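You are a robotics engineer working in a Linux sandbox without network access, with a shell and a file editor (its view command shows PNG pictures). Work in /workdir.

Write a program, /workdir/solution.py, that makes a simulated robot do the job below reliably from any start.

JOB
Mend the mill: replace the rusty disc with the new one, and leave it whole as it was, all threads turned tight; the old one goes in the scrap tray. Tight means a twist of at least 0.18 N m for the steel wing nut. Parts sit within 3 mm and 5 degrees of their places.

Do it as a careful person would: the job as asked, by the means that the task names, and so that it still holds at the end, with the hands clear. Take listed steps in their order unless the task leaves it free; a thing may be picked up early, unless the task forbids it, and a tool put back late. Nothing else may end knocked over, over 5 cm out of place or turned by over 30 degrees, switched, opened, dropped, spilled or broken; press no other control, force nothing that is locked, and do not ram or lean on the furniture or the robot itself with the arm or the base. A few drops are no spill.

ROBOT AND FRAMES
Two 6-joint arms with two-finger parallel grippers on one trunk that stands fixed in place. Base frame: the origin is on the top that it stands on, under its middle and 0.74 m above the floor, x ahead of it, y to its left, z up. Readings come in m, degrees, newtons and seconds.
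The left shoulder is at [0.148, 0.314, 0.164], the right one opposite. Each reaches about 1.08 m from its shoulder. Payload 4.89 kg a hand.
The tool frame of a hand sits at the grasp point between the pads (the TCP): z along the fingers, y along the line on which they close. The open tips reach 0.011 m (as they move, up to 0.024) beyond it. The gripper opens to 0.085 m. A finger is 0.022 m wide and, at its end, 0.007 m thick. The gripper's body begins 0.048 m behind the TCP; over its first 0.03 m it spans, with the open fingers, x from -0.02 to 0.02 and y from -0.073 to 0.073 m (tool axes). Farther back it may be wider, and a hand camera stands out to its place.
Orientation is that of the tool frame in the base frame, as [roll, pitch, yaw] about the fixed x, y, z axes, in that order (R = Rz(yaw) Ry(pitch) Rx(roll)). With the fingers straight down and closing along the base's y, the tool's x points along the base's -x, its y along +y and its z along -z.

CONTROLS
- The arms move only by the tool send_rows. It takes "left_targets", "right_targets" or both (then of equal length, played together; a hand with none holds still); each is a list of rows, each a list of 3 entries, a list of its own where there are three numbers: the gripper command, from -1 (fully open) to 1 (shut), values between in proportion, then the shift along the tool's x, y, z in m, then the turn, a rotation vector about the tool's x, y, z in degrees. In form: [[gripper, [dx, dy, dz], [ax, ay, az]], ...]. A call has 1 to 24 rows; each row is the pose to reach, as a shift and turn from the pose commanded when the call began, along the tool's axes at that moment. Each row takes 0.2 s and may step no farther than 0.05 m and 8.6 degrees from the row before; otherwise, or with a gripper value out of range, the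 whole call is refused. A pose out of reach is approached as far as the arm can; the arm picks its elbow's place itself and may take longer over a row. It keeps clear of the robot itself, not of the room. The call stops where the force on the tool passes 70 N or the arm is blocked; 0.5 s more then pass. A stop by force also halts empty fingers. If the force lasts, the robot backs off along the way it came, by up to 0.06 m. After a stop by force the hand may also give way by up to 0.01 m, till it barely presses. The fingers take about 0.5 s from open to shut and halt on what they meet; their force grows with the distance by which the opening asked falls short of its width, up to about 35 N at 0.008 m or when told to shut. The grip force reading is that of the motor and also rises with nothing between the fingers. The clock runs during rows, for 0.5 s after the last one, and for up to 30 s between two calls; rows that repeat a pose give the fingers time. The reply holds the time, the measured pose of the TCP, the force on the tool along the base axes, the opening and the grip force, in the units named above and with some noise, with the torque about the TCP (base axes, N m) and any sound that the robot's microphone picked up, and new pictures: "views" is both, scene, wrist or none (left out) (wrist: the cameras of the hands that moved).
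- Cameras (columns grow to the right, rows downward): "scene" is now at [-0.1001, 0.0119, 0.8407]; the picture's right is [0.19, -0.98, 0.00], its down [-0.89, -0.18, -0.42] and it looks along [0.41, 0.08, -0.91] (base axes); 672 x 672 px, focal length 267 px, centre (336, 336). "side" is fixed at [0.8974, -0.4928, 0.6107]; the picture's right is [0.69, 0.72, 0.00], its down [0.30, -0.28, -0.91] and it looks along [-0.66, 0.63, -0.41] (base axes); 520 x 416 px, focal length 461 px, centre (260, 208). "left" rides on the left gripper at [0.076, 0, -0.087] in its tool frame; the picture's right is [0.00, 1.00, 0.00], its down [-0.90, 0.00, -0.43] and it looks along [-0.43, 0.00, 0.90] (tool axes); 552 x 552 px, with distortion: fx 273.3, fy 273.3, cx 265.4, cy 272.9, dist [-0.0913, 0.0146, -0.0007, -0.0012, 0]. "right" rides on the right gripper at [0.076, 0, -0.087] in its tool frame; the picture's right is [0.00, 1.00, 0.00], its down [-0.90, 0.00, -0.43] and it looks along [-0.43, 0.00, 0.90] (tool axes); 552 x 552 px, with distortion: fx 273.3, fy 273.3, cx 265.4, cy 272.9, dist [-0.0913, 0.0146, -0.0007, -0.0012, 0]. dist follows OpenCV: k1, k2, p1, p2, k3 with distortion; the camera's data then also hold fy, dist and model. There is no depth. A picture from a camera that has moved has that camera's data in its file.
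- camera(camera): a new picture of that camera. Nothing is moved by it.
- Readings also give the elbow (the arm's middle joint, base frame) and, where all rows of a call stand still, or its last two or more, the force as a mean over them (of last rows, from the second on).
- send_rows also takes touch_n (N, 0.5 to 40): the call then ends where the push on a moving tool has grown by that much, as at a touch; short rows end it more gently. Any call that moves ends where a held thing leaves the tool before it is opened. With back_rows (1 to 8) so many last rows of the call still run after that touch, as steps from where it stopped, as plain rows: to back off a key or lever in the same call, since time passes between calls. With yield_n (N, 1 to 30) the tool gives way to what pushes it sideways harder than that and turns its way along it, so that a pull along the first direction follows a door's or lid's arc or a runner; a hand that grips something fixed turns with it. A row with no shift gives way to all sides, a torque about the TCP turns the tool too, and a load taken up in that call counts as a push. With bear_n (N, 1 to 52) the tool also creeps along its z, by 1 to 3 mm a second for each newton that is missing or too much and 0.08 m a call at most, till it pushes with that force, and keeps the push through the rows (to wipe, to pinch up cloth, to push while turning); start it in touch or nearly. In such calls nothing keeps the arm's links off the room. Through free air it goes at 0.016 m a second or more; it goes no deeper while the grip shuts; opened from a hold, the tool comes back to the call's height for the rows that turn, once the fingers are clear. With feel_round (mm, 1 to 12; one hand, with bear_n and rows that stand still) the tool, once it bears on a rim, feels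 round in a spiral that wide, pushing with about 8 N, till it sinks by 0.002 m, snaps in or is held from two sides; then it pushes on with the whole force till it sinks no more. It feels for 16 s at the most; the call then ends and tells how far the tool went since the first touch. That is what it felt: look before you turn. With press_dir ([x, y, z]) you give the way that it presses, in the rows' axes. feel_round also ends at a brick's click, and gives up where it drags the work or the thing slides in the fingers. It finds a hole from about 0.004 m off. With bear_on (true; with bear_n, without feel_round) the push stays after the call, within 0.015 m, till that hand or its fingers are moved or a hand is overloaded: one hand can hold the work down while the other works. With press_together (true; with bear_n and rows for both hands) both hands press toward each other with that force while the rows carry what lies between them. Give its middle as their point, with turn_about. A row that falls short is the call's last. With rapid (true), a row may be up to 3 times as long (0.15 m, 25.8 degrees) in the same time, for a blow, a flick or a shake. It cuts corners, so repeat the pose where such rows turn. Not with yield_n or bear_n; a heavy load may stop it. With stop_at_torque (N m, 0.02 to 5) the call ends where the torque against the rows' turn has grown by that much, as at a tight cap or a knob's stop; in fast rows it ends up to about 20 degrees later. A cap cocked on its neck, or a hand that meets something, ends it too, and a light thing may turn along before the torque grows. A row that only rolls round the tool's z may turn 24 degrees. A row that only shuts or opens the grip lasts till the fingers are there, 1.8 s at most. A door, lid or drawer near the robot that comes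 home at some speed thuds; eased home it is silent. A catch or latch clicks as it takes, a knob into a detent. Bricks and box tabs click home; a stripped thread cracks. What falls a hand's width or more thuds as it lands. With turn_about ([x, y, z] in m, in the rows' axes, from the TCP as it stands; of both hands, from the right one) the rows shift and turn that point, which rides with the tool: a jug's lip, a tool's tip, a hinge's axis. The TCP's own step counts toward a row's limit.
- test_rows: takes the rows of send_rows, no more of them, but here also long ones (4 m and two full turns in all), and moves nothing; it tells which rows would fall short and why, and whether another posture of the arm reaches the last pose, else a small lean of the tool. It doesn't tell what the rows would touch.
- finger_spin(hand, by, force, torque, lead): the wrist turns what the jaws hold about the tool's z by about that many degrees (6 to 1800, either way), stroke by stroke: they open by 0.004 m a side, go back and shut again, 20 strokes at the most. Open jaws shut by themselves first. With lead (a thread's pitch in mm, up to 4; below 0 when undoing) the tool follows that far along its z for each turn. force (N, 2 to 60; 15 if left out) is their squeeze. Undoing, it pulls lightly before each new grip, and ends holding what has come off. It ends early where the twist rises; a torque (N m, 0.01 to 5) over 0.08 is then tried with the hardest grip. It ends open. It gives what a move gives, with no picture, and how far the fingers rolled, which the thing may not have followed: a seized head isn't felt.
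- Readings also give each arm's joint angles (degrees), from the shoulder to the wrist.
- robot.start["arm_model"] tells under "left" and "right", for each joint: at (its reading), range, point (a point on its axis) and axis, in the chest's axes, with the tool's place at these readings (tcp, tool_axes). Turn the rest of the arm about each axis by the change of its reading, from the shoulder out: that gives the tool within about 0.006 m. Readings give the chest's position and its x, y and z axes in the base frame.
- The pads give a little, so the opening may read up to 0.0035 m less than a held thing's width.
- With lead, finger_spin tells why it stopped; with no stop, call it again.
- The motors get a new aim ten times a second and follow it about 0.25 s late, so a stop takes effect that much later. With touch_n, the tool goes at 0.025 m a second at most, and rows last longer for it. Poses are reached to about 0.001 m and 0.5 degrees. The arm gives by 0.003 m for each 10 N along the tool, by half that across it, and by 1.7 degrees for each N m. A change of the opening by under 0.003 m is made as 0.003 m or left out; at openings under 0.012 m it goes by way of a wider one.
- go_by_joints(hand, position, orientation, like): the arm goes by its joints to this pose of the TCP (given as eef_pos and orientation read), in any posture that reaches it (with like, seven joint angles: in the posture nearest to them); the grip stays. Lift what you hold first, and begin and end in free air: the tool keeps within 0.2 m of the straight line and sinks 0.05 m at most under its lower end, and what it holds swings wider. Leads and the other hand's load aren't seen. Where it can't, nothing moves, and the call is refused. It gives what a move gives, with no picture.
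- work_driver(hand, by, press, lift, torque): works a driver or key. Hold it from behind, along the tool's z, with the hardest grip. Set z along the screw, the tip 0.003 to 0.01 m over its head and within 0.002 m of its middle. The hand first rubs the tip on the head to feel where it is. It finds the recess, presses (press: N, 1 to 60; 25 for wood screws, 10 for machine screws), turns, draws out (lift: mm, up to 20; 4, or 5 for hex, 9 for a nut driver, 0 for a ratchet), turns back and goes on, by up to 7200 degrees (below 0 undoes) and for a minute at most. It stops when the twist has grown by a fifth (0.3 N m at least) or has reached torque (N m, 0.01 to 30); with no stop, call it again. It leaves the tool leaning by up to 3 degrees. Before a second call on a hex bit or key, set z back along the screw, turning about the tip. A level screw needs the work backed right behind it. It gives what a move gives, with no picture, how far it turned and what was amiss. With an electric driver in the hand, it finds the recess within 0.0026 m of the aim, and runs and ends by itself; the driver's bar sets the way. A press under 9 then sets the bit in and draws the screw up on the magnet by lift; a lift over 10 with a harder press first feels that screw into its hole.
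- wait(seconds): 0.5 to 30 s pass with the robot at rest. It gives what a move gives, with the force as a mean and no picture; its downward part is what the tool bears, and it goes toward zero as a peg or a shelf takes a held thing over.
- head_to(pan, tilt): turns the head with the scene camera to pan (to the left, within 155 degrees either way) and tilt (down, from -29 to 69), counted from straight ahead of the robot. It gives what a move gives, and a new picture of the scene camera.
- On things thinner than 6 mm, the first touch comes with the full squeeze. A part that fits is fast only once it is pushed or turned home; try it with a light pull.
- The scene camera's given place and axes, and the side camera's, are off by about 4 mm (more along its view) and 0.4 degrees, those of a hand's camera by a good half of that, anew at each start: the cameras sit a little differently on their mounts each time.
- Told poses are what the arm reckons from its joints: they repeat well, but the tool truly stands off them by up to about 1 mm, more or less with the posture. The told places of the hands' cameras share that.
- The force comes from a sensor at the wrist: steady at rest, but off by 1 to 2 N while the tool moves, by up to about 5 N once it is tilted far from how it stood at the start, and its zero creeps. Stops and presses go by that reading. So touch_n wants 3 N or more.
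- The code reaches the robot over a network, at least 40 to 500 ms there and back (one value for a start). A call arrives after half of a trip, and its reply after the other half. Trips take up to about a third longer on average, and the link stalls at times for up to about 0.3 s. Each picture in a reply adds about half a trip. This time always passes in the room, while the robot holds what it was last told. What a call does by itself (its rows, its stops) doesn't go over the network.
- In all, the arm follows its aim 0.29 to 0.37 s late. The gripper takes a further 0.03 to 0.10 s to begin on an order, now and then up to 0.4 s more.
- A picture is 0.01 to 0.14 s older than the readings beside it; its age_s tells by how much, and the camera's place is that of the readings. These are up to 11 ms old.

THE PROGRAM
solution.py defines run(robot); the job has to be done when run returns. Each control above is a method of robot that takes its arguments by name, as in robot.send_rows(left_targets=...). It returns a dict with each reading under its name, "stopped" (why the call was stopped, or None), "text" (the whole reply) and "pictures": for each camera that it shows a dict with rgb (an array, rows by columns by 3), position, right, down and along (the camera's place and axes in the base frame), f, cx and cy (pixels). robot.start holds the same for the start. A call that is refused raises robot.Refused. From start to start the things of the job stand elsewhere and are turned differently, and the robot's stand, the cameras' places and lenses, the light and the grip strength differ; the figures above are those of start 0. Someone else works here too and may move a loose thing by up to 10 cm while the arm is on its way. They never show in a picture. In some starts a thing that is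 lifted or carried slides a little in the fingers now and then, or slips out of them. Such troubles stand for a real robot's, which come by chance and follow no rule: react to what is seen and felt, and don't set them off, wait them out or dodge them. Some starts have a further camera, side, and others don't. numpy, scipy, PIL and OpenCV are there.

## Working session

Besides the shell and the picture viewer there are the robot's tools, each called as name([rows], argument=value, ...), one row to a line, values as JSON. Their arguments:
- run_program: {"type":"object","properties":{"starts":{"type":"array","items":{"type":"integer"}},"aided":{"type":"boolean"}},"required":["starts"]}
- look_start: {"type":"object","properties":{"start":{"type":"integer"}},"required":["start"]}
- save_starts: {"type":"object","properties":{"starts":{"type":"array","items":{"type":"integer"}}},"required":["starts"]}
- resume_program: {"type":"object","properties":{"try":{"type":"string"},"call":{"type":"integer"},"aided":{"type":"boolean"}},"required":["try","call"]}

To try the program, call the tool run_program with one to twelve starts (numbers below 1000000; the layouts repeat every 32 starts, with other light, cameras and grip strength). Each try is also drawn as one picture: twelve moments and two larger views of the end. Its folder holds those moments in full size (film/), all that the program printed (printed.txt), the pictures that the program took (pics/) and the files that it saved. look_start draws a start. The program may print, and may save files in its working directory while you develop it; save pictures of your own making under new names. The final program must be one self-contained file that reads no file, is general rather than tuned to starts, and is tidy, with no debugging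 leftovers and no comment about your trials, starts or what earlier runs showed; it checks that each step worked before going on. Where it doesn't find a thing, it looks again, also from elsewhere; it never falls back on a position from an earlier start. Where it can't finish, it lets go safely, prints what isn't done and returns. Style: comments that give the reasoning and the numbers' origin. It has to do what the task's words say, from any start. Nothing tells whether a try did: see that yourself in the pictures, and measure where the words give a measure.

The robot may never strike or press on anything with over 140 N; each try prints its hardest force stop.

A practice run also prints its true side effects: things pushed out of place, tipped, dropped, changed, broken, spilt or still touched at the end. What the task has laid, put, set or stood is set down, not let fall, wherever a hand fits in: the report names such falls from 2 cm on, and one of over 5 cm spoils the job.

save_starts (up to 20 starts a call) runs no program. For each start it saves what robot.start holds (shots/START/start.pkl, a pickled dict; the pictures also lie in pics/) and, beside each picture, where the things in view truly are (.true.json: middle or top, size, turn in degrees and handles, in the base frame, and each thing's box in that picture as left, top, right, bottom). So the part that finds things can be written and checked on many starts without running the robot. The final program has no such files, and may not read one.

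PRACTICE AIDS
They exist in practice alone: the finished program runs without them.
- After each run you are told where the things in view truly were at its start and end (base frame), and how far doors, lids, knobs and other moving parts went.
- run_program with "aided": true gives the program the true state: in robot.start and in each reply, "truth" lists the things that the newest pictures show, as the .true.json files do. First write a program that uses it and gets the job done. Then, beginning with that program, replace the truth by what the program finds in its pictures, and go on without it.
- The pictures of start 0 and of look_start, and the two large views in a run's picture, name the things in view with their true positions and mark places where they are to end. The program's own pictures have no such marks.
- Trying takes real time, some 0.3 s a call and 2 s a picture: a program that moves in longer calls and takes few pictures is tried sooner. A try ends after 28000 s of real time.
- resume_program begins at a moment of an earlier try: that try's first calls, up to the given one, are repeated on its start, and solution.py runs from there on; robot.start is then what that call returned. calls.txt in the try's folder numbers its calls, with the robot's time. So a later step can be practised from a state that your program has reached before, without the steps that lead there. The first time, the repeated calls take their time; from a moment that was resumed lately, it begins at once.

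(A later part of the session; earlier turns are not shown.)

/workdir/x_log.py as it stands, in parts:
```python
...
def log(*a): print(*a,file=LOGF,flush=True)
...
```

run_program(starts=[0,1,2,3,4,7,8,11,13,17,19,20], aided=true)

```text
start 0: the program ran to its end; ended at 186 s after 108 calls; force stops 0; side effects: none; picture: runs/034_start0/film.png
truly, at the start (base frame, m): new disc middle [0.135, 0.173, 0.021], turned -25.0 degrees; mill yoke middle [0.108, 0.1, 0.124], turned 0.0 degrees; steel wing nut middle [0.134, 0.16, 0.125], turned -3.0 degrees; steel wing nut middle [0.134, 0.04, 0.125], turned -3.0 degrees; rusty disc middle [0.092, 0.1, 0.124], turned 180.0 degrees; nix scrap top [0.145, -0.12, 0.004], turned 87.0 degrees
truly, at the end (base frame, m): new disc middle [0.135, 0.173, 0.021], turned -25.0 degrees; mill yoke middle [0.108, 0.1, 0.124], turned 3.0 degrees; steel wing nut middle [0.134, 0.16, 0.125], turned -89.0 degrees; steel wing nut middle [0.134, 0.04, 0.125], turned -79.0 degrees; rusty disc middle [0.092, 0.1, 0.124], turned 180.0 degrees; nix scrap top [0.145, -0.12, 0.004], turned 87.0 degrees; scrap tray middle [0.145, -0.12, 0.015], turned 87.0 degrees
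truly, parts that move: hand mill crank turns from 0 (shut) to 360 (open) degrees: 0 at the start, 0 to 0 on the way, 0 at the end
Trouble: the fingers met something on their way to the new disc.
Trouble: the fingers met something on their way to the new disc.
Trouble: the fingers met something on their way to the new disc.
Trouble: the fingers met something on their way to the new disc.
Trouble: the fingers met something on their way to the new disc.
Not done: stand the new disc ready; take off the first nut; take off the second nut; draw the yoke back; lay the rusty disc in the tray; put the new disc on the shaft; push the yoke home; screw the first nut on tight; screw the second nut on tight.

start 1: the program ran to its end; ended at 978 s after 479 calls; force stops 0; side effects: none; picture: runs/034_start1/film.png
truly, at the start (base frame, m): new disc middle [0.109, -0.244, 0.021], turned -148.0 degrees; mill yoke middle [0.092, 0.0, 0.124], turned 180.0 degrees; steel wing nut middle [0.066, -0.06, 0.125], turned 177.0 degrees; steel wing nut middle [0.066, 0.06, 0.125], turned 177.0 degrees; rusty disc middle [0.108, 0.0, 0.124], turned 0.0 degrees; nix scrap top [0.093, 0.232, 0.004], turned -56.0 degrees; leaflet middle [0.376, 0.277, 0.133], turned -73.0 degrees; hand mill crank middle [0.315, -0.001, 0.053], turned to 0.0 degrees (shut 0.0, open 360.0)
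truly, at the end (base frame, m): new disc middle [0.108, 0.0, 0.124], turned -89.0 degrees; mill yoke middle [0.093, 0.0, 0.124], turned -38.0 degrees; steel wing nut middle [0.066, -0.06, 0.125], turned 90.0 degrees; steel wing nut middle [0.066, 0.06, 0.125], turned 90.0 degrees; rusty disc middle [0.095, 0.231, 0.025], turned -167.0 degrees; nix scrap top [0.093, 0.232, 0.004], turned -56.0 degrees; hand mill crank middle [0.315, -0.001, 0.053], turned to 0.0 degrees (shut 0.0, open 360.0); scrap tray middle [0.093, 0.232, 0.015], turned -56.0 degrees
truly, parts that move: hand mill crank turns from 0 (shut) to 360 (open) degrees: 0 at the start, 0 to 0 on the way, 0 at the end
Trouble: a part slipped out of the fingers.
The mill is mended.

start 2: the program ran to its end; ended at 938 s after 435 calls; force stops 0; side effects: none; picture: runs/034_start2/film.png
truly, at the start (base frame, m): new disc middle [0.057, -0.188, 0.021], turned 73.0 degrees; mill yoke middle [0.092, -0.1, 0.124], turned 180.0 degrees; steel wing nut middle [0.066, -0.16, 0.125], turned 177.0 degrees; steel wing nut middle [0.066, -0.04, 0.125], turned 177.0 degrees; rusty disc middle [0.108, -0.1, 0.124], turned 0.0 degrees; nix scrap top [0.168, 0.08, 0.004], turned -84.0 degrees; hand mill crank middle [0.315, -0.101, 0.053], turned to 0.0 degrees (shut 0.0, open 360.0); leaflet middle [0.373, 0.174, 0.133], turned -91.0 degrees
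truly, at the end (base frame, m): new disc middle [0.108, -0.1, 0.124], turned -90.0 degrees; mill yoke middle [0.093, -0.1, 0.124], turned -67.0 degrees; steel wing nut middle [0.066, -0.16, 0.125], turned 90.0 degrees; steel wing nut middle [0.066, -0.04, 0.125], turned 90.0 degrees; rusty disc middle [0.171, 0.075, 0.025], turned 127.0 degrees; nix scrap top [0.168, 0.08, 0.004], turned -84.0 degrees; hand mill crank middle [0.315, -0.101, 0.053], turned to 0.0 degrees (shut 0.0, open 360.0); scrap tray middle [0.168, 0.08, 0.015], turned -84.0 degrees
truly, parts that move: hand mill crank turns from 0 (shut) to 360 (open) degrees: 0 at the start, 0 to 0 on the way, 0 at the end
The mill is mended.

start 3: the program ran to its end; ended at 1085 s after 668 calls; force stops 0; side effects: none; picture: runs/034_start3/film.png
truly, at the start (base frame, m): new disc middle [0.325, 0.02, 0.021], turned 133.0 degrees; mill yoke middle [0.092, 0.1, 0.124], turned 180.0 degrees; steel wing nut middle [0.066, 0.04, 0.125], turned 177.0 degrees; steel wing nut middle [0.066, 0.16, 0.125], turned 177.0 degrees; rusty disc middle [0.108, 0.1, 0.124], turned 0.0 degrees; nix scrap top [0.038, 0.191, 0.004], turned -73.0 degrees; leaflet middle [0.426, 0.418, 0.133], turned -90.0 degrees; hand mill crank middle [0.315, 0.099, 0.053], turned to 0.0 degrees (shut 0.0, open 360.0)
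truly, at the end (base frame, m): new disc middle [0.108, 0.1, 0.124], turned 90.0 degrees; mill yoke middle [0.092, 0.1, 0.124], turned -179.0 degrees; steel wing nut middle [-0.018, -0.281, 0.01], turned 30.0 degrees; steel wing nut middle [-0.003, -0.242, 0.006], turned -101.0 degrees; rusty disc middle [0.042, 0.191, 0.025], turned 129.0 degrees; nix scrap top [0.038, 0.191, 0.004], turned -73.0 degrees; hand mill crank middle [0.315, 0.099, 0.053], turned to 0.0 degrees (shut 0.0, open 360.0); scrap tray middle [0.038, 0.191, 0.015], turned -73.0 degrees
truly, parts that move: hand mill crank turns from 0 (shut) to 360 (open) degrees: 0 at the start, 0 to 0 on the way, 0 at the end
Trouble: a part slipped out of the fingers.
Trouble: there is no room to look.
Trouble: the first nut lies out of the fingers' reach.
Trouble: stopped in row 11 (left hand): the arm was blocked (arm near the other arm); the commanded pose is now the measured one.
Trouble: there is no room to look.
Not done: screw the first nut on tight; screw the second nut on tight.

start 4: the program ran to its end; ended at 1662 s after 762 calls; force stops 0; side effects: none; picture: runs/034_start4/film.png
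truly, at the start (base frame, m): new disc middle [0.301, -0.201, 0.021], turned 93.0 degrees; mill yoke middle [0.093, -0.1, 0.124], turned -180.0 degrees; steel wing nut middle [0.066, -0.16, 0.125], turned 177.0 degrees; steel wing nut middle [0.066, -0.04, 0.125], turned 177.0 degrees; rusty disc middle [0.108, -0.1, 0.124], turned 0.0 degrees; nix scrap top [0.209, 0.169, 0.004], turned -94.0 degrees; hand mill crank middle [0.315, -0.101, 0.053], turned to 0.0 degrees (shut 0.0, open 360.0)
truly, at the end (base frame, m): new disc middle [0.108, -0.1, 0.124], turned -90.0 degrees; mill yoke middle [0.093, -0.1, 0.124], turned -69.0 degrees; steel wing nut middle [0.066, -0.16, 0.125], turned 90.0 degrees; steel wing nut middle [0.066, -0.04, 0.125], turned -90.0 degrees; rusty disc middle [0.214, 0.17, 0.025], turned 161.0 degrees; nix scrap top [0.209, 0.169, 0.004], turned -94.0 degrees; hand mill crank middle [0.315, -0.101, 0.053], turned to 0.0 degrees (shut 0.0, open 360.0)
truly, parts that move: hand mill crank turns from 0 (shut) to 360 (open) degrees: 0 at the start, 0 to 0 on the way, 0 at the end
Trouble: the first nut doesn't come down tight.
Trouble: the first nut doesn't come down tight.
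The mill is mended.

start 7: the program ran to its end; ended at 812 s after 440 calls; force stops 0; side effects: none; picture: runs/034_start7/film.png
truly, at the start (base frame, m): new disc middle [0.175, -0.233, 0.021], turned -48.0 degrees; mill yoke middle [0.092, 0.0, 0.124], turned 180.0 degrees; steel wing nut middle [0.066, -0.06, 0.125], turned 177.0 degrees; steel wing nut middle [0.066, 0.06, 0.125], turned 177.0 degrees; rusty disc middle [0.108, 0.0, 0.124], turned 0.0 degrees; nix scrap top [0.063, 0.211, 0.004], turned -77.0 degrees; leaflet middle [0.355, 0.242, 0.133], turned -105.0 degrees; hand mill crank middle [0.315, -0.001, 0.053], turned to 0.0 degrees (shut 0.0, open 360.0)
truly, at the end (base frame, m): new disc middle [0.108, 0.0, 0.124], turned -90.0 degrees; mill yoke middle [0.093, 0.0, 0.124], turned -47.0 degrees; steel wing nut middle [0.066, -0.06, 0.125], turned 90.0 degrees; steel wing nut middle [0.066, 0.06, 0.125], turned 90.0 degrees; rusty disc middle [0.066, 0.209, 0.025], turned -175.0 degrees; nix scrap top [0.063, 0.211, 0.004], turned -77.0 degrees; hand mill crank middle [0.315, -0.001, 0.053], turned to 0.0 degrees (shut 0.0, open 360.0); scrap tray middle [0.063, 0.211, 0.015], turned -77.0 degrees
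truly, parts that move: hand mill crank turns from 0 (shut) to 360 (open) degrees: 0 at the start, 0 to 0 on the way, 0 at the end
The mill is mended.

start 8: the program ran to its end; ended at 2544 s after 1359 calls; force stops 0; side effects: none; picture: runs/034_start8/film.png
truly, at the start (base frame, m): new disc middle [0.265, -0.275, 0.021], turned -40.0 degrees; mill yoke middle [0.093, -0.1, 0.124], turned -180.0 degrees; steel wing nut middle [0.066, -0.16, 0.125], turned 177.0 degrees; steel wing nut middle [0.066, -0.04, 0.125], turned 177.0 degrees; rusty disc middle [0.108, -0.1, 0.124], turned 0.0 degrees; nix scrap top [0.069, 0.159, 0.004], turned -130.0 degrees; hand mill crank middle [0.315, -0.101, 0.053], turned to 0.0 degrees (shut 0.0, open 360.0); leaflet middle [0.414, 0.13, 0.133], turned -103.0 degrees
truly, at the end (base frame, m): new disc middle [0.108, -0.1, 0.124], turned -90.0 degrees; mill yoke middle [0.093, -0.1, 0.124], turned -68.0 degrees; steel wing nut middle [-0.044, -0.18, 0.006], turned -169.0 degrees; steel wing nut middle [0.066, -0.04, 0.125], turned 90.0 degrees; rusty disc middle [0.075, 0.158, 0.025], turned 156.0 degrees; nix scrap top [0.069, 0.159, 0.004], turned -130.0 degrees; hand mill crank middle [0.315, -0.101, 0.053], turned to 0.0 degrees (shut 0.0, open 360.0); scrap tray middle [0.069, 0.159, 0.015], turned -130.0 degrees
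truly, parts that move: hand mill crank turns from 0 (shut) to 360 (open) degrees: 0 at the start, 0 to 0 on the way, 0 at the end
Trouble: a part slipped out of the fingers.
Trouble: a part slipped out of the fingers.
Trouble: a part slipped out of the fingers.
Trouble: a part slipped out of the fingers.
Trouble: the first nut can't be stood ready.
Trouble: there is no room to look.
Trouble: the first nut doesn't come down tight.
Trouble: the first nut doesn't come down tight.
Trouble: a part slipped out of the fingers.
Trouble: a part slipped out of the fingers.
Trouble: there is no room to look.
Trouble: there is no room to look.
Trouble: there is no room to look.
Not done: screw the second nut on tight.

start 11: the program ran to its end; ended at 1009 s after 573 calls; force stops 0; side effects: none; picture: runs/034_start11/film.png
truly, at the start (base frame, m): new disc middle [0.043, -0.166, 0.021], turned 65.0 degrees; mill yoke middle [0.092, 0.0, 0.124], turned 180.0 degrees; steel wing nut middle [0.066, -0.06, 0.125], turned 177.0 degrees; steel wing nut middle [0.066, 0.06, 0.125], turned 177.0 degrees; rusty disc middle [0.108, 0.0, 0.124], turned 0.0 degrees; nix scrap top [0.124, 0.234, 0.004], turned -84.0 degrees; leaflet middle [0.403, 0.245, 0.133], turned -93.0 degrees; hand mill crank middle [0.315, -0.001, 0.053], turned to -0.0 degrees (shut 0.0, open 360.0)
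truly, at the end (base frame, m): new disc middle [0.108, 0.0, 0.124], turned -90.0 degrees; mill yoke middle [0.093, 0.0, 0.124], turned -44.0 degrees; steel wing nut middle [0.066, -0.06, 0.125], turned 90.0 degrees; steel wing nut middle [0.066, 0.06, 0.125], turned -90.0 degrees; rusty disc middle [0.128, 0.233, 0.025], turned -168.0 degrees; nix scrap top [0.124, 0.234, 0.004], turned -84.0 degrees; hand mill crank middle [0.315, -0.001, 0.053], turned to -0.0 degrees (shut 0.0, open 360.0)
truly, parts that move: hand mill crank turns from 0 (shut) to 360 (open) degrees: -0 at the start, -0 to -0 on the way, -0 at the end
Trouble: a part slipped out of the fingers.
Trouble: a part slipped out of the fingers.
Trouble: a part slipped out of the fingers.
The mill is mended.

start 13: the program ran to its end; ended at 1329 s after 616 calls; force stops 0; side effects: none; picture: runs/034_start13/film.png
truly, at the start (base frame, m): new disc middle [0.228, -0.031, 0.021], turned 177.0 degrees; mill yoke middle [0.092, 0.1, 0.124], turned 180.0 degrees; steel wing nut middle [0.066, 0.04, 0.125], turned 177.0 degrees; steel wing nut middle [0.066, 0.16, 0.125], turned 177.0 degrees; rusty disc middle [0.108, 0.1, 0.124], turned 0.0 degrees; nix scrap top [0.046, 0.236, 0.004], turned -51.0 degrees; leaflet middle [0.459, 0.321, 0.133], turned -96.0 degrees
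truly, at the end (base frame, m): new disc middle [0.108, 0.1, 0.124], turned -90.0 degrees; mill yoke middle [0.093, 0.1, 0.124], turned -41.0 degrees; steel wing nut middle [0.066, 0.04, 0.125], turned 90.0 degrees; steel wing nut middle [0.066, 0.16, 0.125], turned 90.0 degrees; rusty disc middle [0.048, 0.236, 0.025], turned 139.0 degrees; nix scrap top [0.046, 0.236, 0.004], turned -51.0 degrees; hand mill crank middle [0.315, 0.099, 0.053], turned to 0.0 degrees (shut 0.0, open 360.0); scrap tray middle [0.046, 0.236, 0.015], turned -51.0 degrees
truly, parts that move: hand mill crank turns from 0 (shut) to 360 (open) degrees: 0 at the start, 0 to 0 on the way, 0 at the end
Trouble: a part slipped out of the fingers.
Trouble: the second nut doesn't come down tight.
Trouble: the second nut doesn't come down tight.
Trouble: a part slipped out of the fingers.
The mill is mended.

start 17: the program ran to its end; ended at 848 s after 421 calls; force stops 0; side effects: none; picture: runs/034_start17/film.png
truly, at the start (base frame, m): new disc middle [0.259, -0.176, 0.021], turned -42.0 degrees; mill yoke middle [0.093, -0.05, 0.124], turned -180.0 degrees; steel wing nut middle [0.066, -0.11, 0.125], turned 177.0 degrees; steel wing nut middle [0.066, 0.01, 0.125], turned 177.0 degrees; rusty disc middle [0.108, -0.05, 0.124], turned 0.0 degrees; nix scrap top [0.04, 0.149, 0.004], turned -95.0 degrees; leaflet middle [0.449, 0.222, 0.133], turned -96.0 degrees; hand mill crank middle [0.315, -0.051, 0.053], turned to 0.0 degrees (shut 0.0, open 360.0)
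truly, at the end (base frame, m): new disc middle [0.108, -0.05, 0.124], turned 90.0 degrees; mill yoke middle [0.093, -0.05, 0.124], turned -40.0 degrees; steel wing nut middle [0.066, -0.11, 0.125], turned 90.0 degrees; steel wing nut middle [0.066, 0.01, 0.125], turned -90.0 degrees; rusty disc middle [0.042, 0.148, 0.025], turned 151.0 degrees; nix scrap top [0.04, 0.149, 0.004], turned -95.0 degrees; hand mill crank middle [0.315, -0.051, 0.053], turned to 0.0 degrees (shut 0.0, open 360.0); scrap tray middle [0.04, 0.149, 0.015], turned -95.0 degrees
truly, parts that move: hand mill crank turns from 0 (shut) to 360 (open) degrees: 0 at the start, 0 to 0 on the way, 0 at the end
The mill is mended.

start 19: the program ran to its end; ended at 942 s after 490 calls; force stops 0; side effects: none; picture: runs/034_start19/film.png
truly, at the start (base frame, m): new disc middle [0.024, -0.115, 0.021], turned 107.0 degrees; mill yoke middle [0.092, 0.05, 0.124], turned 180.0 degrees; steel wing nut middle [0.066, -0.01, 0.125], turned 177.0 degrees; steel wing nut middle [0.066, 0.11, 0.125], turned 177.0 degrees; rusty disc middle [0.108, 0.05, 0.124], turned 0.0 degrees; nix scrap top [0.066, 0.153, 0.004], turned -81.0 degrees; leaflet middle [0.372, 0.379, 0.133], turned -97.0 degrees
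truly, at the end (base frame, m): new disc middle [0.108, 0.05, 0.124], turned 90.0 degrees; mill yoke middle [0.093, 0.05, 0.124], turned -59.0 degrees; steel wing nut middle [0.066, -0.01, 0.125], turned -90.0 degrees; steel wing nut middle [0.066, 0.11, 0.125], turned 90.0 degrees; rusty disc middle [0.07, 0.15, 0.025], turned 121.0 degrees; nix scrap top [0.066, 0.153, 0.004], turned -81.0 degrees; hand mill crank middle [0.315, 0.049, 0.053], turned to 0.0 degrees (shut 0.0, open 360.0); scrap tray middle [0.066, 0.153, 0.015], turned -81.0 degrees
truly, parts that move: hand mill crank turns from 0 (shut) to 360 (open) degrees: 0 at the start, 0 to 0 on the way, 0 at the end
Trouble: there is no room to look.
The mill is mended.

start 20: the program ran to its end; ended at 790 s after 430 calls; force stops 0; side effects: none; picture: runs/034_start20/film.png
truly, at the start (base frame, m): new disc middle [0.25, -0.291, 0.021], turned -31.0 degrees; mill yoke middle [0.093, -0.05, 0.124], turned -180.0 degrees; steel wing nut middle [0.066, -0.11, 0.125], turned 177.0 degrees; steel wing nut middle [0.066, 0.01, 0.125], turned 177.0 degrees; rusty disc middle [0.108, -0.05, 0.124], turned 0.0 degrees; nix scrap top [0.133, 0.13, 0.004], turned -84.0 degrees; leaflet middle [0.448, 0.228, 0.133], turned -89.0 degrees; hand mill crank middle [0.315, -0.051, 0.053], turned to 0.0 degrees (shut 0.0, open 360.0)
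truly, at the end (base frame, m): new disc middle [0.108, -0.05, 0.124], turned 90.0 degrees; mill yoke middle [0.093, -0.05, 0.124], turned -60.0 degrees; steel wing nut middle [0.066, -0.11, 0.125], turned 90.0 degrees; steel wing nut middle [0.066, 0.01, 0.125], turned -90.0 degrees; rusty disc middle [0.136, 0.127, 0.025], turned 144.0 degrees; nix scrap top [0.133, 0.13, 0.004], turned -84.0 degrees; hand mill crank middle [0.315, -0.051, 0.053], turned to 0.0 degrees (shut 0.0, open 360.0); scrap tray middle [0.133, 0.13, 0.015], turned -84.0 degrees
truly, parts that move: hand mill crank turns from 0 (shut) to 360 (open) degrees: 0 at the start, 0 to 0 on the way, 0 at the end
The mill is mended.
```

```bash
cd /workdir && cp -r src old/src_034
cut -c1-210 runs/034_start0/log.txt | head -24; echo; grep -n -A40 "left the tool" runs/034_start3/log.txt | sed 's/ N\[108.*y\[[0-9,]*\]\/90//' | cut -c1-230 | grep -v "spot \[" | head -60
```

```text
   spot_mill [] -> (0.454,<[124.1 102.  125. ] up0.00 y0>) #6 9.2 cpu2
   measure_mill [] -> <[124.9 101.6 125. ] up0.00 y0> #31 50.2 cpu3
   spot ['tray'] -> (0.494,<[ 143.9 -113.8    0. ] up1.00 y86>) #31 50.2 cpu2
   find tray <[ 146.4 -117.7    0. ] up1.00 y87> err [ 1.4  2.3 11. ] views 2 proof 0.66 #39 65.0
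   spot ['new disc'] -> (0.00236,<[  53.5 -364.7   36.1] up-0.61 y15>) #39 65.0 cpu1
   spot ['new disc'] -> (0.158,<[147.2 153.3  36.1] up-0.61 y-49>) #39 65.0 cpu1
   find new disc <[136.4 174.4   0. ] up1.00 y-4> err [1.4 1.4 0.1] views 2 proof 0.61 #47 78.1
   best handle the first nut (75,0,0.017) gap 15
   best handle the second nut (75,0,0.017) gap 15
   best handle the new disc (66,0,0.013) gap 6
DONE prepare #50 78.1 cpu 15 N[135,173,21]/0 y[108,100,124]/90 n[134,160,125]/90 n[134,40,125]/90 R[92,100,124]/90
   find new disc <[136.4 174.4   0. ] up1.00 y-4> err [1.4 1.4 0.1] views 1 proof 0.60 #54 83.9
   best set down the new disc (<[205.4  42.2   0. ] up1.00 y0>,0,-0.0197) gap 18
   landing ['new disc'] -> (<[205.4  42.2   0. ] up1.00 y0>,<[210.3  43.5  38.8] up-0.87 y15>,0.05) #56 83.9 cpu2
    #60 97.3 stopped in row 5: touch  [143.6 175.9  42.5] [0.5, -0.2, 0.0] 0.0503
FAIL Trouble('the fingers met something on their way to the new disc') #61 98.8 reach < take < pick_up < transfer < ready < <lambda> < logged N[135,173,21]/0 y[108,100,124]/90 n[134,160,125]/90 n[134,40,125]/90
   find new disc <[136.4 174.4   0. ] up1.00 y-4> err [1.4 1.4 0.1] views 1 proof 0.57 #65 104.8
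   best set down the new disc (<[205.4  42.2   0. ] up1.00 y0>,0,-0.0197) gap 18
   landing ['new disc'] -> (<[205.4  42.2   0. ] up1.00 y0>,<[210.3  43.5  38.8] up-0.87 y15>,0.05) #67 104.8 cpu1
    #70 116.0 stopped in row 5: touch  [142.8 175.   42.4] [0.7, 0.6, 0.1] 0.0503
FAIL Trouble('the fingers met something on their way to the new disc') #71 117.6 reach < take < pick_up < transfer < ready < <lambda> < logged N[135,173,21]/0 y[108,100,124]/90 n[134,160,125]/90 n[134,40,125]/9
   find new disc <[136.4 174.4   0. ] up1.00 y-4> err [1.4 1.4 0.1] views 1 proof 0.55 #76 125.5
   best set down the new disc (<[205.4  42.2   0. ] up1.00 y0>,0,-0.0197) gap 18
   landing ['new disc'] -> (<[205.4  42.2   0. ] up1.00 y0>,<[210.3  43.5  38.8] up-0.87 y15>,0.05) #78 125.5 cpu1

67:    #287 571.0 stopped in row 19: the held thing left the tool ['heard: thud'] [  65.2 -202.2  202.4] [-3.0, -1.3, 1.5] 0.0
68-FAIL Trouble('a part slipped out of the fingers') #287 571.0 send < travel < put_on < fit_nut < logged n[-18,-281,10]/0 n[-3,-242,6]/117 R[42,191,25]/0
81-FAIL NoRoom('there is no room to look') #414 744.9 best < best < look < look_round < find < find < ready < put_on < fit_nut < logged n[-18,-281,10]/0 n[-3,-242,6]/117 R[42,191,25]/0
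93-   find first nut <[ 79.6 277.2  11.3] up0.00 y-36> err [ 76.8 511.    5.3] views 29 proof 0.08 #549 930.9
94-    refused #550 [ 64.5 274.4  81.4] choices right hand would fall short: row 10, 11, 12, 13, 14, 15 (row 10: the arm would meet the other arm; short by 0.004 m and 
95-    refused #551 [ 62.6 271.   81.4] choices right hand would fall short: row 12 (row 12: the arm would meet the other arm; short by 0.006 m and 0.0 degrees; no clea
96-    refused #552 [ 62.6 271.   81.4] choices right hand would fall short: row 15 (row 15: the arm would meet the other arm; short by 0.006 m and 0.0 degrees; no clea
97-    refused #553 [ 33.1 267.   69.7] choices right hand would fall short: row 13 (row 13: the arm would meet the robot's body; short by 0.006 m and 0.0 degrees; anot
98-    refused #554 [ 33.1 267.   69.7] choices right hand would fall short: row 14 (row 14: the arm would meet the robot's body; short by 0.006 m and 0.0 degrees; anot
99-FAIL NoRoom("the first nut lies out of the fingers' reach") #554 930.9 transfer < ready < put_on < fit_nut < logged n[-18,-281,10]/0 n[-3,-242,6]/117 R[42,191,25]/0
101-   find first nut <[ 77.2 278.7  11.3] up0.00 y-28> err [ 75.5 511.8   5.3] views 3 proof -0.00 #569 952.9
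102-   best set down the first nut (<[175.  -84.5   7.3] up0.00 y-118>,0,-0.0215) gap 8
103-   landing ['first nut'] -> (<[175.  -84.5   7.3] up0.00 y-118>,<[166.8 -79.1  28.7] up-0.97 y-130>,0.05) #571 952.9 cpu0
104-    #573 957.7 stopped in row 11 (left hand): the arm was blocked (arm near the other arm)  [ 67.4 265.7  90.7] [-1.2, -0.7, -0.4] 0.0504
105-FAIL Trouble('stopped in row 11 (left hand): the arm was blocked (arm near the other arm); the commanded pose is now the measured one') #573 957.7 send < travel < reach < take < pick_up < transfer < ready < put_on < fit_nut < 
```

```bash
cd /workdir && grep -H "left the tool\|FAIL Trouble('a part" runs/034_*/log.txt | sed 's/runs.034_//; s/log.txt//; s/stopped in row//; s/the held thing left the tool//; s/FAIL Trouble(.a part slipped out of the fingers.)//; s/y\[[-0-9,]*\]\/[0-9]*//' | cut -c1-230
```

```text
start1/:    #294 550.8  2:   [ -13.6 -119.8   59.3] [2.8, 1.2, 0.3] 0.0
start1/: #294 550.8 send < line < move < put_on < fit_disc < logged N[-2,-120,21]/0  n[0,-301,10]/0 n[-3,-221,10]/0 R[95,231,25]/0
start11/:    #182 341.0  4:   [ -12.  -300.9   61.9] [1.1, 0.2, 0.4] 0.0
start11/: #182 341.0 send < travel < set_down < take_off < remove_nut < undo_nut < logged N[35,-157,21]/0  n[-4,-301,10]/0 n[-1,-220,10]/0 R[108,0,124]/90
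start11/:    #363 608.7  2:   [  -8.4 -219.8   56.4] [1.3, -0.3, 0.2] 0.0
start11/: #363 608.7 send < line < move < put_on < fit_nut < logged N[108,0,124]/90  n[-4,-301,10]/0 n[3,-221,10]/0 R[128,233,25]/0
start11/:    #386 639.8  10:   [  21.6 -204.4  157.8] [1.3, -0.6, 0.5] 0.0
start11/: #386 639.8 send < travel < put_on < fit_nut < logged N[108,0,124]/90  n[-4,-301,10]/0 n[47,-209,10]/0 R[128,233,25]/0
start13/:    #118 222.1  16:   [ -12.9 -219.9   60.3] [-1.3, 1.0, -0.4] 0.0
start13/: #118 222.1 send < travel < set_down < take_off < remove_nut < undo_nut < logged N[-5,-121,21]/0  n[66,40,125]/90 n[-5,-217,10]/0 R[108,100,124]/90
start13/:    #539 1159.3  3:   [ -21.6 -119.6   35.9] [-1.7, 1.4, -0.8] 0.0
start13/: #539 1159.3 send < line < move < pick_up < put_on < fit_nut < logged N[108,100,124]/90  n[-5,-120,10]/0 n[66,160,125]/90 R[48,236,25]/0
start3/:    #287 571.0  19:  ['heard: thud'] [  65.2 -202.2  202.4] [-3.0, -1.3, 1.5] 0.0
start3/: #287 571.0 send < travel < put_on < fit_nut < logged N[108,100,124]/90  n[-18,-281,10]/0 n[-3,-242,6]/117 R[42,191,25]/0
start8/:    #81 126.7  8:   [ 363.3 -251.6  186.8] [1.4, -0.1, 0.1] 0.0
start8/: #81 126.7 send < travel < set_down < transfer < ready < <lambda> < logged N[361,-256,21]/0  n[66,-160,125]/90 n[66,-40,125]/90 R[108,-100,124]/90
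start8/:    #107 166.4  11:  ['heard: thud'] [ 271.7 -183.4  348.9] [2.0, -0.5, 0.2] 0.0
start8/: #107 166.4 send < travel < set_down < transfer < ready < <lambda> < logged N[334,-185,21]/0  n[66,-160,125]/90 n[66,-40,125]/90 R[108,-100,124]/90
start8/:    #128 195.9  3:   [ 333.3 -184.3   90.7] [0.4, 0.2, -0.8] 0.0
start8/: #128 195.9 send < line < transfer < ready < <lambda> < logged N[335,-186,21]/0  n[66,-160,125]/90 n[66,-40,125]/90 R[108,-100,124]/90
start8/:    #197 338.9  10:  ['heard: thud'] [ -11.4 -143.5  135.9] [1.3, 0.3, 0.2] 0.0
start8/: #197 338.9 send < travel < set_down < take_off < remove_nut < undo_nut < logged N[-3,-139,21]/0  n[66,-160,125]/90 n[41,-197,7]/90 R[108,-100,124]/90
start8/:    #984 1975.1  22:   [  -1.2 -198.3  122.7] [1.1, -0.4, -1.1] 0.0
start8/: #984 1975.1 send < travel < put_on < fit_nut < logged N[108,-100,124]/90  n[1,-237,6]/117 n[66,-40,125]/90 R[75,158,25]/0
start8/:    #1078 2119.0  6:   [ -16.3 -175.1   64.1] [1.4, 0.0, -0.4] 0.0
start8/: #1078 2119.0 send < travel < set_down < transfer < ready < put_on < fit_nut < logged N[108,-100,124]/90  n[-44,-180,6]/117 n[66,-40,125]/90 R[75,158,25]/0
```

```bash
cd /workdir && cat > lg.sh <<'E'
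#!/bin/bash
# lg.sh run from to : compact log
sed -n "$2,$3p" runs/$1/log.txt | grep -v "spot \[\|landing\|press_wing" | sed 's/ y\[[-0-9,]*\]\/[0-9]*//; s/ R\[[-0-9,]*\]\/[0-9]*//; s/ N\[108,[-0-9,]*\]\/90//; s/stopped in row/r/; s/ < logged//; s/  */ /g; s/cpu0 //; s/ -> None//' | cut -c1-${4:-200}
E
chmod +x lg.sh; grep -n "FAIL\|DONE" runs/034_start8/log.txt | cut -c1-70 | tr '\n' ';'; echo; ./lg.sh 034_start8 62 150
```

```text
11:DONE prepare #65 102.6 cpu 17 N[265,-275,21]/0 y[93,-100,124]/90 n[;17:FAIL Trouble('a part slipped out of the fingers') #81 126.7 send < ;24:FAIL Trouble('a part slipped out of the fingers') #107 166.4 send <;31:FAIL Trouble('a part slipped out of the fingers') #128 195.9 send <;40:DONE <lambda> #162 248.7 cpu 35 N[-3,-139,21]/0 y[93,-100,124]/90 n;47:FAIL Trouble('a part slipped out of the fingers') #197 338.9 send <;90:FAIL Trouble("the first nut can't be stood ready") #424 709.9 ready;99:DONE undo_nut #459 762.4 cpu 73 N[-3,-139,21]/0 y[93,-100,124]/90 n;110:FAIL NoRoom('there is no room to look') #548 909.0 best < best < l;119:DONE undo_nut #597 1037.8 cpu 96 N[-3,-139,21]/0 y[93,-100,124]/90;123:DONE slide_yoke #606 1053.7 cpu 96 N[-3,-139,21]/0 y[56,-100,124]/;134:DONE scrap_disc #658 1137.8 cpu 101 N[-3,-139,21]/0 y[56,-100,124];141:DONE fit_disc #681 1190.3 cpu 105 N[108,-100,124]/90 y[56,-100,124;146:DONE slide_yoke #690 1204.3 cpu 105 N[108,-100,124]/90 y[92,-100,1;154:FAIL Trouble("the first nut doesn't come down tight") #752 1378.6 ;169:FAIL Trouble("the first nut doesn't come down tight") #855 1670.9 ;186:DONE fit_nut #969 1950.4 cpu 112 N[108,-100,124]/90 y[93,-100,124];190:FAIL Trouble('a part slipped out of the fingers') #984 1975.1 send;208:FAIL Trouble('a part slipped out of the fingers') #1078 2119.0 sen;218:FAIL NoRoom('there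 is no room to look') #1157 2242.6 best < best <;227:FAIL NoRoom('there is no room to look') #1252 2388.2 best < best <;237:FAIL NoRoom('there is no room to look') #1353 2532.8 best < best <;
 find first nut <[ 162.8 -263.9 7.3] up0.00 y167> err [ 1. -0.1 1.3] views 20 proof 0.11 #313 507.9
 best set down the first nut (<[ 165.3 -268.9 7.3] up0.00 y167>,0,-0.0121) gap 8
 clasp ['first nut'] #322 525.5 w 16.4 N[-3,-139,21]/0 n[66,-160,125]/90 n[172,-247,11]/155
 #328 535.5 r 10: touch [ 168.3 -258. 28.6] [-0.1, 0.3, 0.5] 0.0164
 let_go [] #330 538.3 w 50.0 N[-3,-139,21]/0 n[66,-160,125]/90 n[181,-259,7]/90
 find first nut <[ 186.6 -267.8 7.3] up0.00 y-150> err [ 0.5 -0.1 0.3] views 3 proof 0.30 #343 559.5
 best set down the first nut (<[ 176.2 -264. 7.3] up0.00 y-120>,0,-0.0121) gap 8
 clasp ['first nut'] #352 579.0 w 14.8 N[-3,-139,21]/0 n[66,-160,125]/90 n[185,-254,8]/86
 #360 601.4 r 14: touch [ 168.6 -258.6 26.3] [0.3, 1.1, 0.1] 0.0148
 let_go [] #362 604.4 w 50.4 N[-3,-139,21]/0 n[66,-160,125]/90 n[168,-251,7]/90
 find first nut <[ 177.3 -255.7 7.3] up0.00 y-118> err [0.5 0. 0.3] views 3 proof 0.46 #375 622.9
 best set down the first nut (<[ 177.5 -258.7 7.3] up0.00 y-88>,0,-0.0121) gap 8
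 clasp ['first nut'] #384 638.9 w 16.4 N[-3,-139,21]/0 n[66,-160,125]/90 n[157,-248,18]/132
 #390 650.6 r 14: touch [ 173.3 -255.5 26.8] [-0.9, 0.8, 0.2] 0.0164
 let_go [] #392 653.4 w 50.0 N[-3,-139,21]/0 n[66,-160,125]/90 n[156,-293,10]/0
 find first nut <[ 156.8 -292.9 0. ] up1.00 y52> err [ 0.8 0.1 -0. ] views 3 proof 0.41 #406 668.6
 best set down the first nut (<[ 167.5 -259.1 0. ] up1.00 y-8>,0,-0.0121) gap 8
 clasp ['first nut'] #415 686.1 w 14.4 N[-3,-139,21]/0 n[66,-160,125]/90 n[156,-293,10]/0
 #422 707.1 r 13: touch [ 173. -260.7 26.8] [-0.2, 0.4, 0.1] 0.0144
 let_go [] #424 709.9 w 50.4 N[-3,-139,21]/0 n[66,-160,125]/90 n[166,-258,10]/0
FAIL Trouble("the first nut can't be stood ready") #424 709.9 ready < undo_nut N[-3,-139,21]/0 n[66,-160,125]/90 n[166,-258,10]/0
 find first nut <[ 167.5 -259.1 0. ] up1.00 y-8> err [ 1.5 -1.1 0. ] views 1 proof 0.25 #428 713.8
 best set down the first nut (<[ -2.5 -239.4 0. ] up1.00 y-180>,0,-0.0138) gap 11
 clasp ['first nut'] #435 723.8 w 4.0 N[-3,-139,21]/0 n[66,-160,125]/90 n[166,-258,10]/1
 #442 741.5 r 9: touch [ -18.4 -238.5 34.2] [1.8, 0.1, 0.4] 0.004
 let_go [] #444 744.3 w 30.0 N[-3,-139,21]/0 n[66,-160,125]/90 n[-1,-239,10]/0
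 find first nut <[ -1.5 -238.2 0. ] up1.00 y1> err [-0.5 0.8 -0. ] views 3 proof 0.11 #458 762.4
DONE undo_nut #459 762.4 cpu 73 N[-3,-139,21]/0 n[66,-160,125]/90 n[-1,-239,10]/0
 on_axis second nut None views 4 #477 N[-3,-139,21]/0 n[66,-160,125]/90 n[-1,-239,10]/0
FAIL NoRoom('there is no room to look') #548 909.0 best < best < look < look_round < find < find < ready < undo_nut N[-3,-139,21]/0 n[66,-160,125]/90 n[-1,-239,10]/0
 on_axis second nut (0,0) views 2 match 0.23 #559 N[-3,-139,21]/0 n[66,-160,125]/90 n[-1,-239,10]/0
 best set down the second nut (<[ -2.4 -299.4 0. ] up1.00 y-180>,0,-0.00956) gap 12
 best turn the second nut (-15) gap 7
 clasp ['second nut'] #581 1007.0 w 4.0 N[-3,-139,21]/0 n[60,-160,125]/90 n[-1,-239,10]/0
 #589 1026.2 r 10: touch [ -8.7 -299.5 26.5] [3.2, -1.1, 0.7] 0.004
 let_go [] #591 1029.0 w 32.0 N[-3,-139,21]/0 n[-1,-299,10]/0 n[-1,-239,10]/0
 find second nut <[ -2.4 -299.4 0. ] up1.00 y-180> err [-1.4 -0.4 0. ] views 1 proof 0.12 #596 1037.8
DONE undo_nut #597 1037.8 cpu 96 N[-3,-139,21]/0 n[-1,-299,10]/0 n[-1,-239,10]/0
 best slide the yoke (-1,75,0) gap 6
 clasp ['yoke'] #603 1047.4 w 16.8 N[-3,-139,21]/0 n[-1,-299,10]/0 n[-1,-239,10]/0
 let_go [] #606 1053.7 w 30.4 N[-3,-139,21]/0 n[-1,-299,10]/0 n[-1,-239,10]/0
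DONE slide_yoke #606 1053.7 cpu 96 N[-3,-139,21]/0 n[-1,-299,10]/0 n[-1,-239,10]/0
 on_axis rusty disc (0.001,0) views 2 match 0.62 #617 N[-3,-139,21]/0 n[-1,-299,10]/0 n[-1,-239,10]/0
 find tray <[ 68.4 160.2 0. ] up1.00 y51> err [-0.6 1.2 11. ] views 1 proof 0.44 #622 1073.4
 best set down the rusty disc (<[ 68.4 160.2 4. ] up1.00 y156>,10,0) gap 10
 clasp ['rusty disc'] #630 1090.6 w 27.6 N[-3,-139,21]/0 n[-1,-299,10]/0 n[-1,-239,10]/0
 #637 1114.5 r 11: touch [ 64. 161.9 43.6] [2.6, -0.1, -2.8] 0.0276
 let_go [] #639 1117.3 w 40.4 N[-3,-139,21]/0 n[-1,-299,10]/0 n[-1,-239,10]/0
 find tray <[ 68.4 160.2 0. ] up1.00 y51> err [-0.6 1.2 11. ] views 1 proof 0.32 #643 1120.7
 find rusty disc <[ 73.8 158. 4. ] up1.00 y-4> err [-1.2 -0. 0.1] views 3 proof 0.30 #658 1137.8
DONE scrap_disc #658 1137.8 cpu 101 N[-3,-139,21]/0 n[-1,-299,10]/0 n[-1,-239,10]/0
 find new disc <[ -2.7 -139.4 0. ] up1.00 y-120> err [ 0.3 -0.4 0.2] views 1 proof 0.54 #664 1150.6
 clasp ['new disc'] #670 1162.5 w 25.6 N[-3,-139,21]/0 n[-1,-299,10]/0 n[-1,-239,10]/0
 #678 1181.9 r 6: touch [ 68.8 -99.8 136. ] [1.2, -0.3, -1.7] 0.026
 FEEL ['the right tool went since the first touch: [0.0274, 0.0001, 0.0002]']
 #679 1187.4 r 3: it sank and bears again, or is held from two sides [ 96.9 -99.3 136.5] [0.0, 0.0, -3.2] 0.0256
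 let_go [] #681 1190.3 w 40.4 n[-1,-299,10]/0 n[-1,-239,10]/0
DONE fit_disc #681 1190.3 cpu 105 n[-1,-299,10]/0 n[-1,-239,10]/0
 best slide the yoke (-1,75,0) gap 6
 clasp ['yoke'] #687 1197.7 w 16.8 n[-1,-299,10]/0 n[-1,-239,10]/0
 #688 1201.4 r 15: touch [ 95.8 -159.7 138.5] [-0.4, 0.8, -0.8] 0.0168
 let_go [] #690 1204.3 w 30.4 n[-1,-299,10]/0 n[-1,-239,10]/0
DONE slide_yoke #690 1204.3 cpu 105 n[-1,-299,10]/0 n[-1,-239,10]/0
 find first nut <[ -1.5 -238.2 0. ] up1.00 y1> err [-0.5 0.8 -0. ] views 1 proof 0.25 #695 1208.7
 clasp ['first nut'] #703 1225.1 w 3.6 n[-1,-299,10]/0 n[-1,-238,10]/1
 #710 1240.9 r 4: touch [ 34. -45.5 141. ] [0.8, -0.5, -0.5] 0.0036
 FEEL ['the right tool went since the first touch: [0.0084, 0.0, 0.0022]']
```

```bash
cd /workdir && for s in 4 8 13; do n=$(grep -n "come down tight" runs/034_start$s/log.txt | head -1 | cut -d: -f1); echo == $s; ./lg.sh 034_start$s $((n-8)) $((n+36)) 150 | grep -v "best \|find "; done
```

```text
== 4
 #339 696.3 r 6: touch [ 55.6 -27.1 157.6] [-0.7, 1.0, 0.0] 0.0339
 #354 723.6 r 9: touch [ 56.1 -64.7 161.2] [-1.1, 2.7, 4.6] 0.0349
 #357 730.2 r 5: touch [ 55.7 -24.9 156.5] [-0.6, -0.1, -1.1] 0.0346
 #373 761.0 r 6: touch [ 55.5 -26.9 156.4] [-0.2, 1.8, -0.1] 0.0339
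FAIL Trouble("the first nut doesn't come down tight") #387 785.1 tighten < g < fit_nut n[-3,-300,10]/0 n[66,-40,125]/90
 on_axis first nut (0,130) views 2 match 0.44 #396 n[-3,-300,10]/0 n[66,-40,125]/90
 clasp ['first nut'] #418 870.9 w 3.5 n[-3,-300,10]/0 n[60,-40,125]/90
 #426 892.5 r 12: touch [ -19.9 -119.9 27. ] [2.5, 0.9, -0.3] 0.0035
 let_go [] #428 895.3 w 32.0 n[-3,-300,10]/0 n[-3,-120,10]/0
 clasp ['first nut'] #441 918.5 w 3.5 n[-3,-300,10]/0 n[-2,-120,10]/0
 #448 936.4 r 9: touch [ 42.6 -45.8 141.7] [1.6, -0.5, -2.3] 0.0035
 let_go [] #450 939.2 w 32.0 n[-3,-300,10]/0 n[60,-40,125]/90
 #480 1038.3 r 9: touch [ 56. -58.9 161.8] [-0.9, 0.7, -0.8] 0.0349
 #491 1058.9 r 6: touch [ 55.9 -24.7 155.4] [-0.7, 1.5, 0.2] 0.0336
 #506 1087.7 r 6: touch [ 56.1 -24.9 155.8] [-0.5, 2.5, -0.3] 0.0346
 #522 1118.7 r 6: touch [ 56.1 -24.8 155.5] [-0.8, 1.3, -0.5] 0.0339
 #538 1149.1 r 6: touch [ 56.5 -25.4 155.9] [-0.8, 2.7, 0.6] 0.0346
FAIL Trouble("the first nut doesn't come down tight") #552 1172.7 tighten < g < fit_nut n[-3,-300,10]/0 n[66,-40,125]/90
 on_axis first nut (0,130) views 2 match 0.38 #561 n[-3,-300,10]/0 n[66,-40,125]/90
 clasp ['first nut'] #583 1254.9 w 3.5 n[-3,-300,10]/0 n[60,-40,125]/90
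 #590 1275.2 r 10: touch [ -19.4 -119.4 26.6] [2.5, 2.1, -0.7] 0.0035
 let_go [] #592 1278.0 w 32.0 n[-3,-300,10]/0 n[-2,-120,10]/0
 clasp ['first nut'] #612 1311.3 w 3.5 n[-3,-300,10]/0 n[-2,-120,10]/0
 #619 1328.6 r 9: touch [ 42.3 -45.6 141.1] [1.4, 0.5, -2.5] 0.0035
 let_go [] #621 1331.4 w 32.0 n[-3,-300,10]/0 n[59,-40,125]/90
== 8
DONE slide_yoke #690 1204.3 cpu 105 n[-1,-299,10]/0 n[-1,-239,10]/0
 clasp ['first nut'] #703 1225.1 w 3.6 n[-1,-299,10]/0 n[-1,-238,10]/1
 #710 1240.9 r 4: touch [ 34. -45.5 141. ] [0.8, -0.5, -0.5] 0.0036
 FEEL ['the right tool went since the first touch: [0.0084, 0.0, 0.0022]']
 #711 1247.9 r 3: it sank and bears again, or is held from two sides [ 42.8 -45.8 143.4] [-0.2, -0.2, -0.9] 0.0036
 let_go [] #713 1250.7 w 32.0 n[-1,-299,10]/0 n[59,-40,125]/90
FAIL Trouble("the first nut doesn't come down tight") #752 1378.6 tighten < g < fit_nut n[-1,-299,10]/0 n[66,-40,125]/90
 on_axis first nut (0,30) views 2 match 0.36 #761 n[-1,-299,10]/0 n[66,-40,125]/90
 clasp ['first nut'] #784 1464.2 w 3.6 n[-1,-299,10]/0 n[60,-40,125]/90
 #791 1484.4 r 9: touch [ -18.9 -120.4 27.9] [3.7, -1.3, 0.8] 0.0036
 let_go [] #793 1487.2 w 32.0 n[-1,-299,10]/0 n[-1,-120,10]/0
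 clasp ['first nut'] #806 1510.7 w 3.6 n[-1,-299,10]/0 n[-1,-120,10]/1
 #814 1528.8 r 4: touch [ 33.5 -45.1 141.7] [1.2, -0.5, -0.2] 0.0036
 FEEL ['the right tool went since the first touch: [0.0093, -0.0026, 0.0034]']
 #815 1541.4 r 3: it sank and bears again, or is held from two sides [ 43. -47.8 145.3] [0.0, 0.0, -0.8] 0.0036
 let_go [] #817 1544.2 w 32.0 n[-1,-299,10]/0 n[58,-40,125]/90
FAIL Trouble("the first nut doesn't come down tight") #855 1670.9 tighten < g < fit_nut n[-1,-299,10]/0 n[65,-40,125]/90
 on_axis first nut (0.002,30) views 2 match 0.34 #865 n[-1,-299,10]/0 n[65,-40,125]/90
 clasp ['first nut'] #888 1757.3 w 3.6 n[-1,-299,10]/0 n[60,-40,125]/90
 #896 1779.0 r 11: touch [ -19.2 -119.4 26.7] [3.1, -1.3, 0.5] 0.0036
 let_go [] #898 1781.8 w 32.0 n[-1,-299,10]/0 n[-3,-119,10]/0
 clasp ['first nut'] #908 1799.2 w 3.6 n[-1,-299,10]/0 n[-3,-120,10]/1
 #915 1817.2 r 9: touch [ 42.3 -45.7 141.3] [0.1, 0.0, -1.4] 0.0036
 let_go [] #917 1820.1 w 32.0 n[-1,-299,10]/0 n[60,-40,125]/90
 #947 1918.9 r 9: touch [ 54.7 -61. 161. ] [0.3, 0.8, -0.2] 0.034
 tighten ['first nut'] #959 1938.8 cpu0
 on_axis first nut (0,130) views 2 match 0.40 #969 n[-1,-299,10]/0 n[66,-40,125]/90
DONE fit_nut #969 1950.4 cpu 112 n[-1,-299,10]/0 n[66,-40,125]/90
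 clasp ['second nut'] #980 1966.7 w 4.0 n[-1,-300,10]/1 n[66,-40,125]/90
 #984 1975.1 r 22: the held thing left the tool [ -1.2 -198.3 122.7] [1.1, -0.4, -1.1] 0.0
FAIL Trouble('a part slipped out of the fingers') #984 1975.1 send < travel < put_on < fit_nut n[1,-237,6]/117 n[66,-40,125]/90
== 13
 clasp ['second nut'] #351 686.0 w 3.5 n[-5,-281,10]/1 n[66,160,125]/90
 #359 703.6 r 5: touch [ 36.2 46.6 140.9] [-0.5, 0.9, 0.3] 0.0035
 FEEL ['the right tool went since the first touch: [0.009, 0.0008, 0.0019]']
 #360 712.0 r 3: it sank and bears again, or is held from two sides [ 45.5 47.7 142.6] [-2.1, 0.4, 0.9] 0.0035
 let_go [] #362 714.6 w 32.0 n[59,40,125]/90 n[66,160,125]/90
FAIL Trouble("the second nut doesn't come down tight") #400 836.4 tighten < g < fit_nut n[59,40,125]/90 n[66,160,125]/90
 on_axis second nut (0.007,30) views 2 match 0.47 #408 n[59,40,125]/90 n[66,160,125]/90
 clasp ['second nut'] #423 881.2 w 4.0 n[59,40,125]/89 n[66,160,125]/90
 #430 901.2 r 9: touch [ -21.9 -120.5 27.1] [-1.8, 1.9, 0.1] 0.0035
 let_go [] #432 904.0 w 32.0 n[-5,-121,10]/0 n[66,160,125]/90
 clasp ['second nut'] #444 923.0 w 3.5 n[-5,-121,10]/1 n[66,160,125]/90
 #451 940.1 r 5: touch [ 35.8 44.9 142.4] [0.0, 0.6, 1.2] 0.0035
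 FEEL ['the right tool went since the first touch: [0.0086, 0.0024, 0.0005]']
 #452 947.5 r 3: it sank and bears again, or is held from two sides [ 44.7 47.2 143.2] [-1.6, 0.8, 0.9] 0.0035
 let_go [] #454 950.1 w 32.0 n[59,40,125]/90 n[66,160,125]/90
FAIL Trouble("the second nut doesn't come down tight") #493 1073.0 tighten < g < fit_nut n[58,40,125]/90 n[66,160,125]/90
 on_axis second nut (0.007,30) views 2 match 0.56 #501 n[58,40,125]/90 n[66,160,125]/90
 clasp ['second nut'] #517 1115.7 w 4.0 n[60,40,125]/90 n[66,160,125]/90
 #524 1136.0 r 9: touch [ -21.8 -119.6 27. ] [-2.2, 1.7, 1.4] 0.0035
 let_go [] #526 1138.6 w 32.0 n[-4,-120,10]/0 n[66,160,125]/90
 clasp ['second nut'] #538 1157.9 w 3.5 n[-4,-120,10]/1 n[66,160,125]/90
 #539 1159.3 r 3: the held thing left the tool [ -21.6 -119.6 35.9] [-1.7, 1.4, -0.8] 0.0
FAIL Trouble('a part slipped out of the fingers') #539 1159.3 send < line < move < pick_up < put_on < fit_nut n[-5,-120,10]/0 n[66,160,125]/90
 clasp ['second nut'] #551 1181.9 w 3.5 n[-5,-120,10]/1 n[66,160,125]/90
 #559 1201.2 r 10: touch [ 44.2 47.1 141.1] [-1.4, 0.1, 0.9] 0.0035
 let_go [] #561 1203.7 w 32.0 n[60,40,125]/90 n[66,160,125]/90
 #592 1299.3 r 8: touch [ 53.6 28.9 162.1] [-0.1, 0.3, 0.9] 0.0335
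 tighten ['second nut'] #603 1316.8 cpu0
 on_axis second nut (0,170) views 2 match 0.30 #612 n[66,40,125]/90 n[66,160,125]/90
DONE fit_nut #612 1326.0 cpu 52 n[66,40,125]/90 n[66,160,125]/90
```

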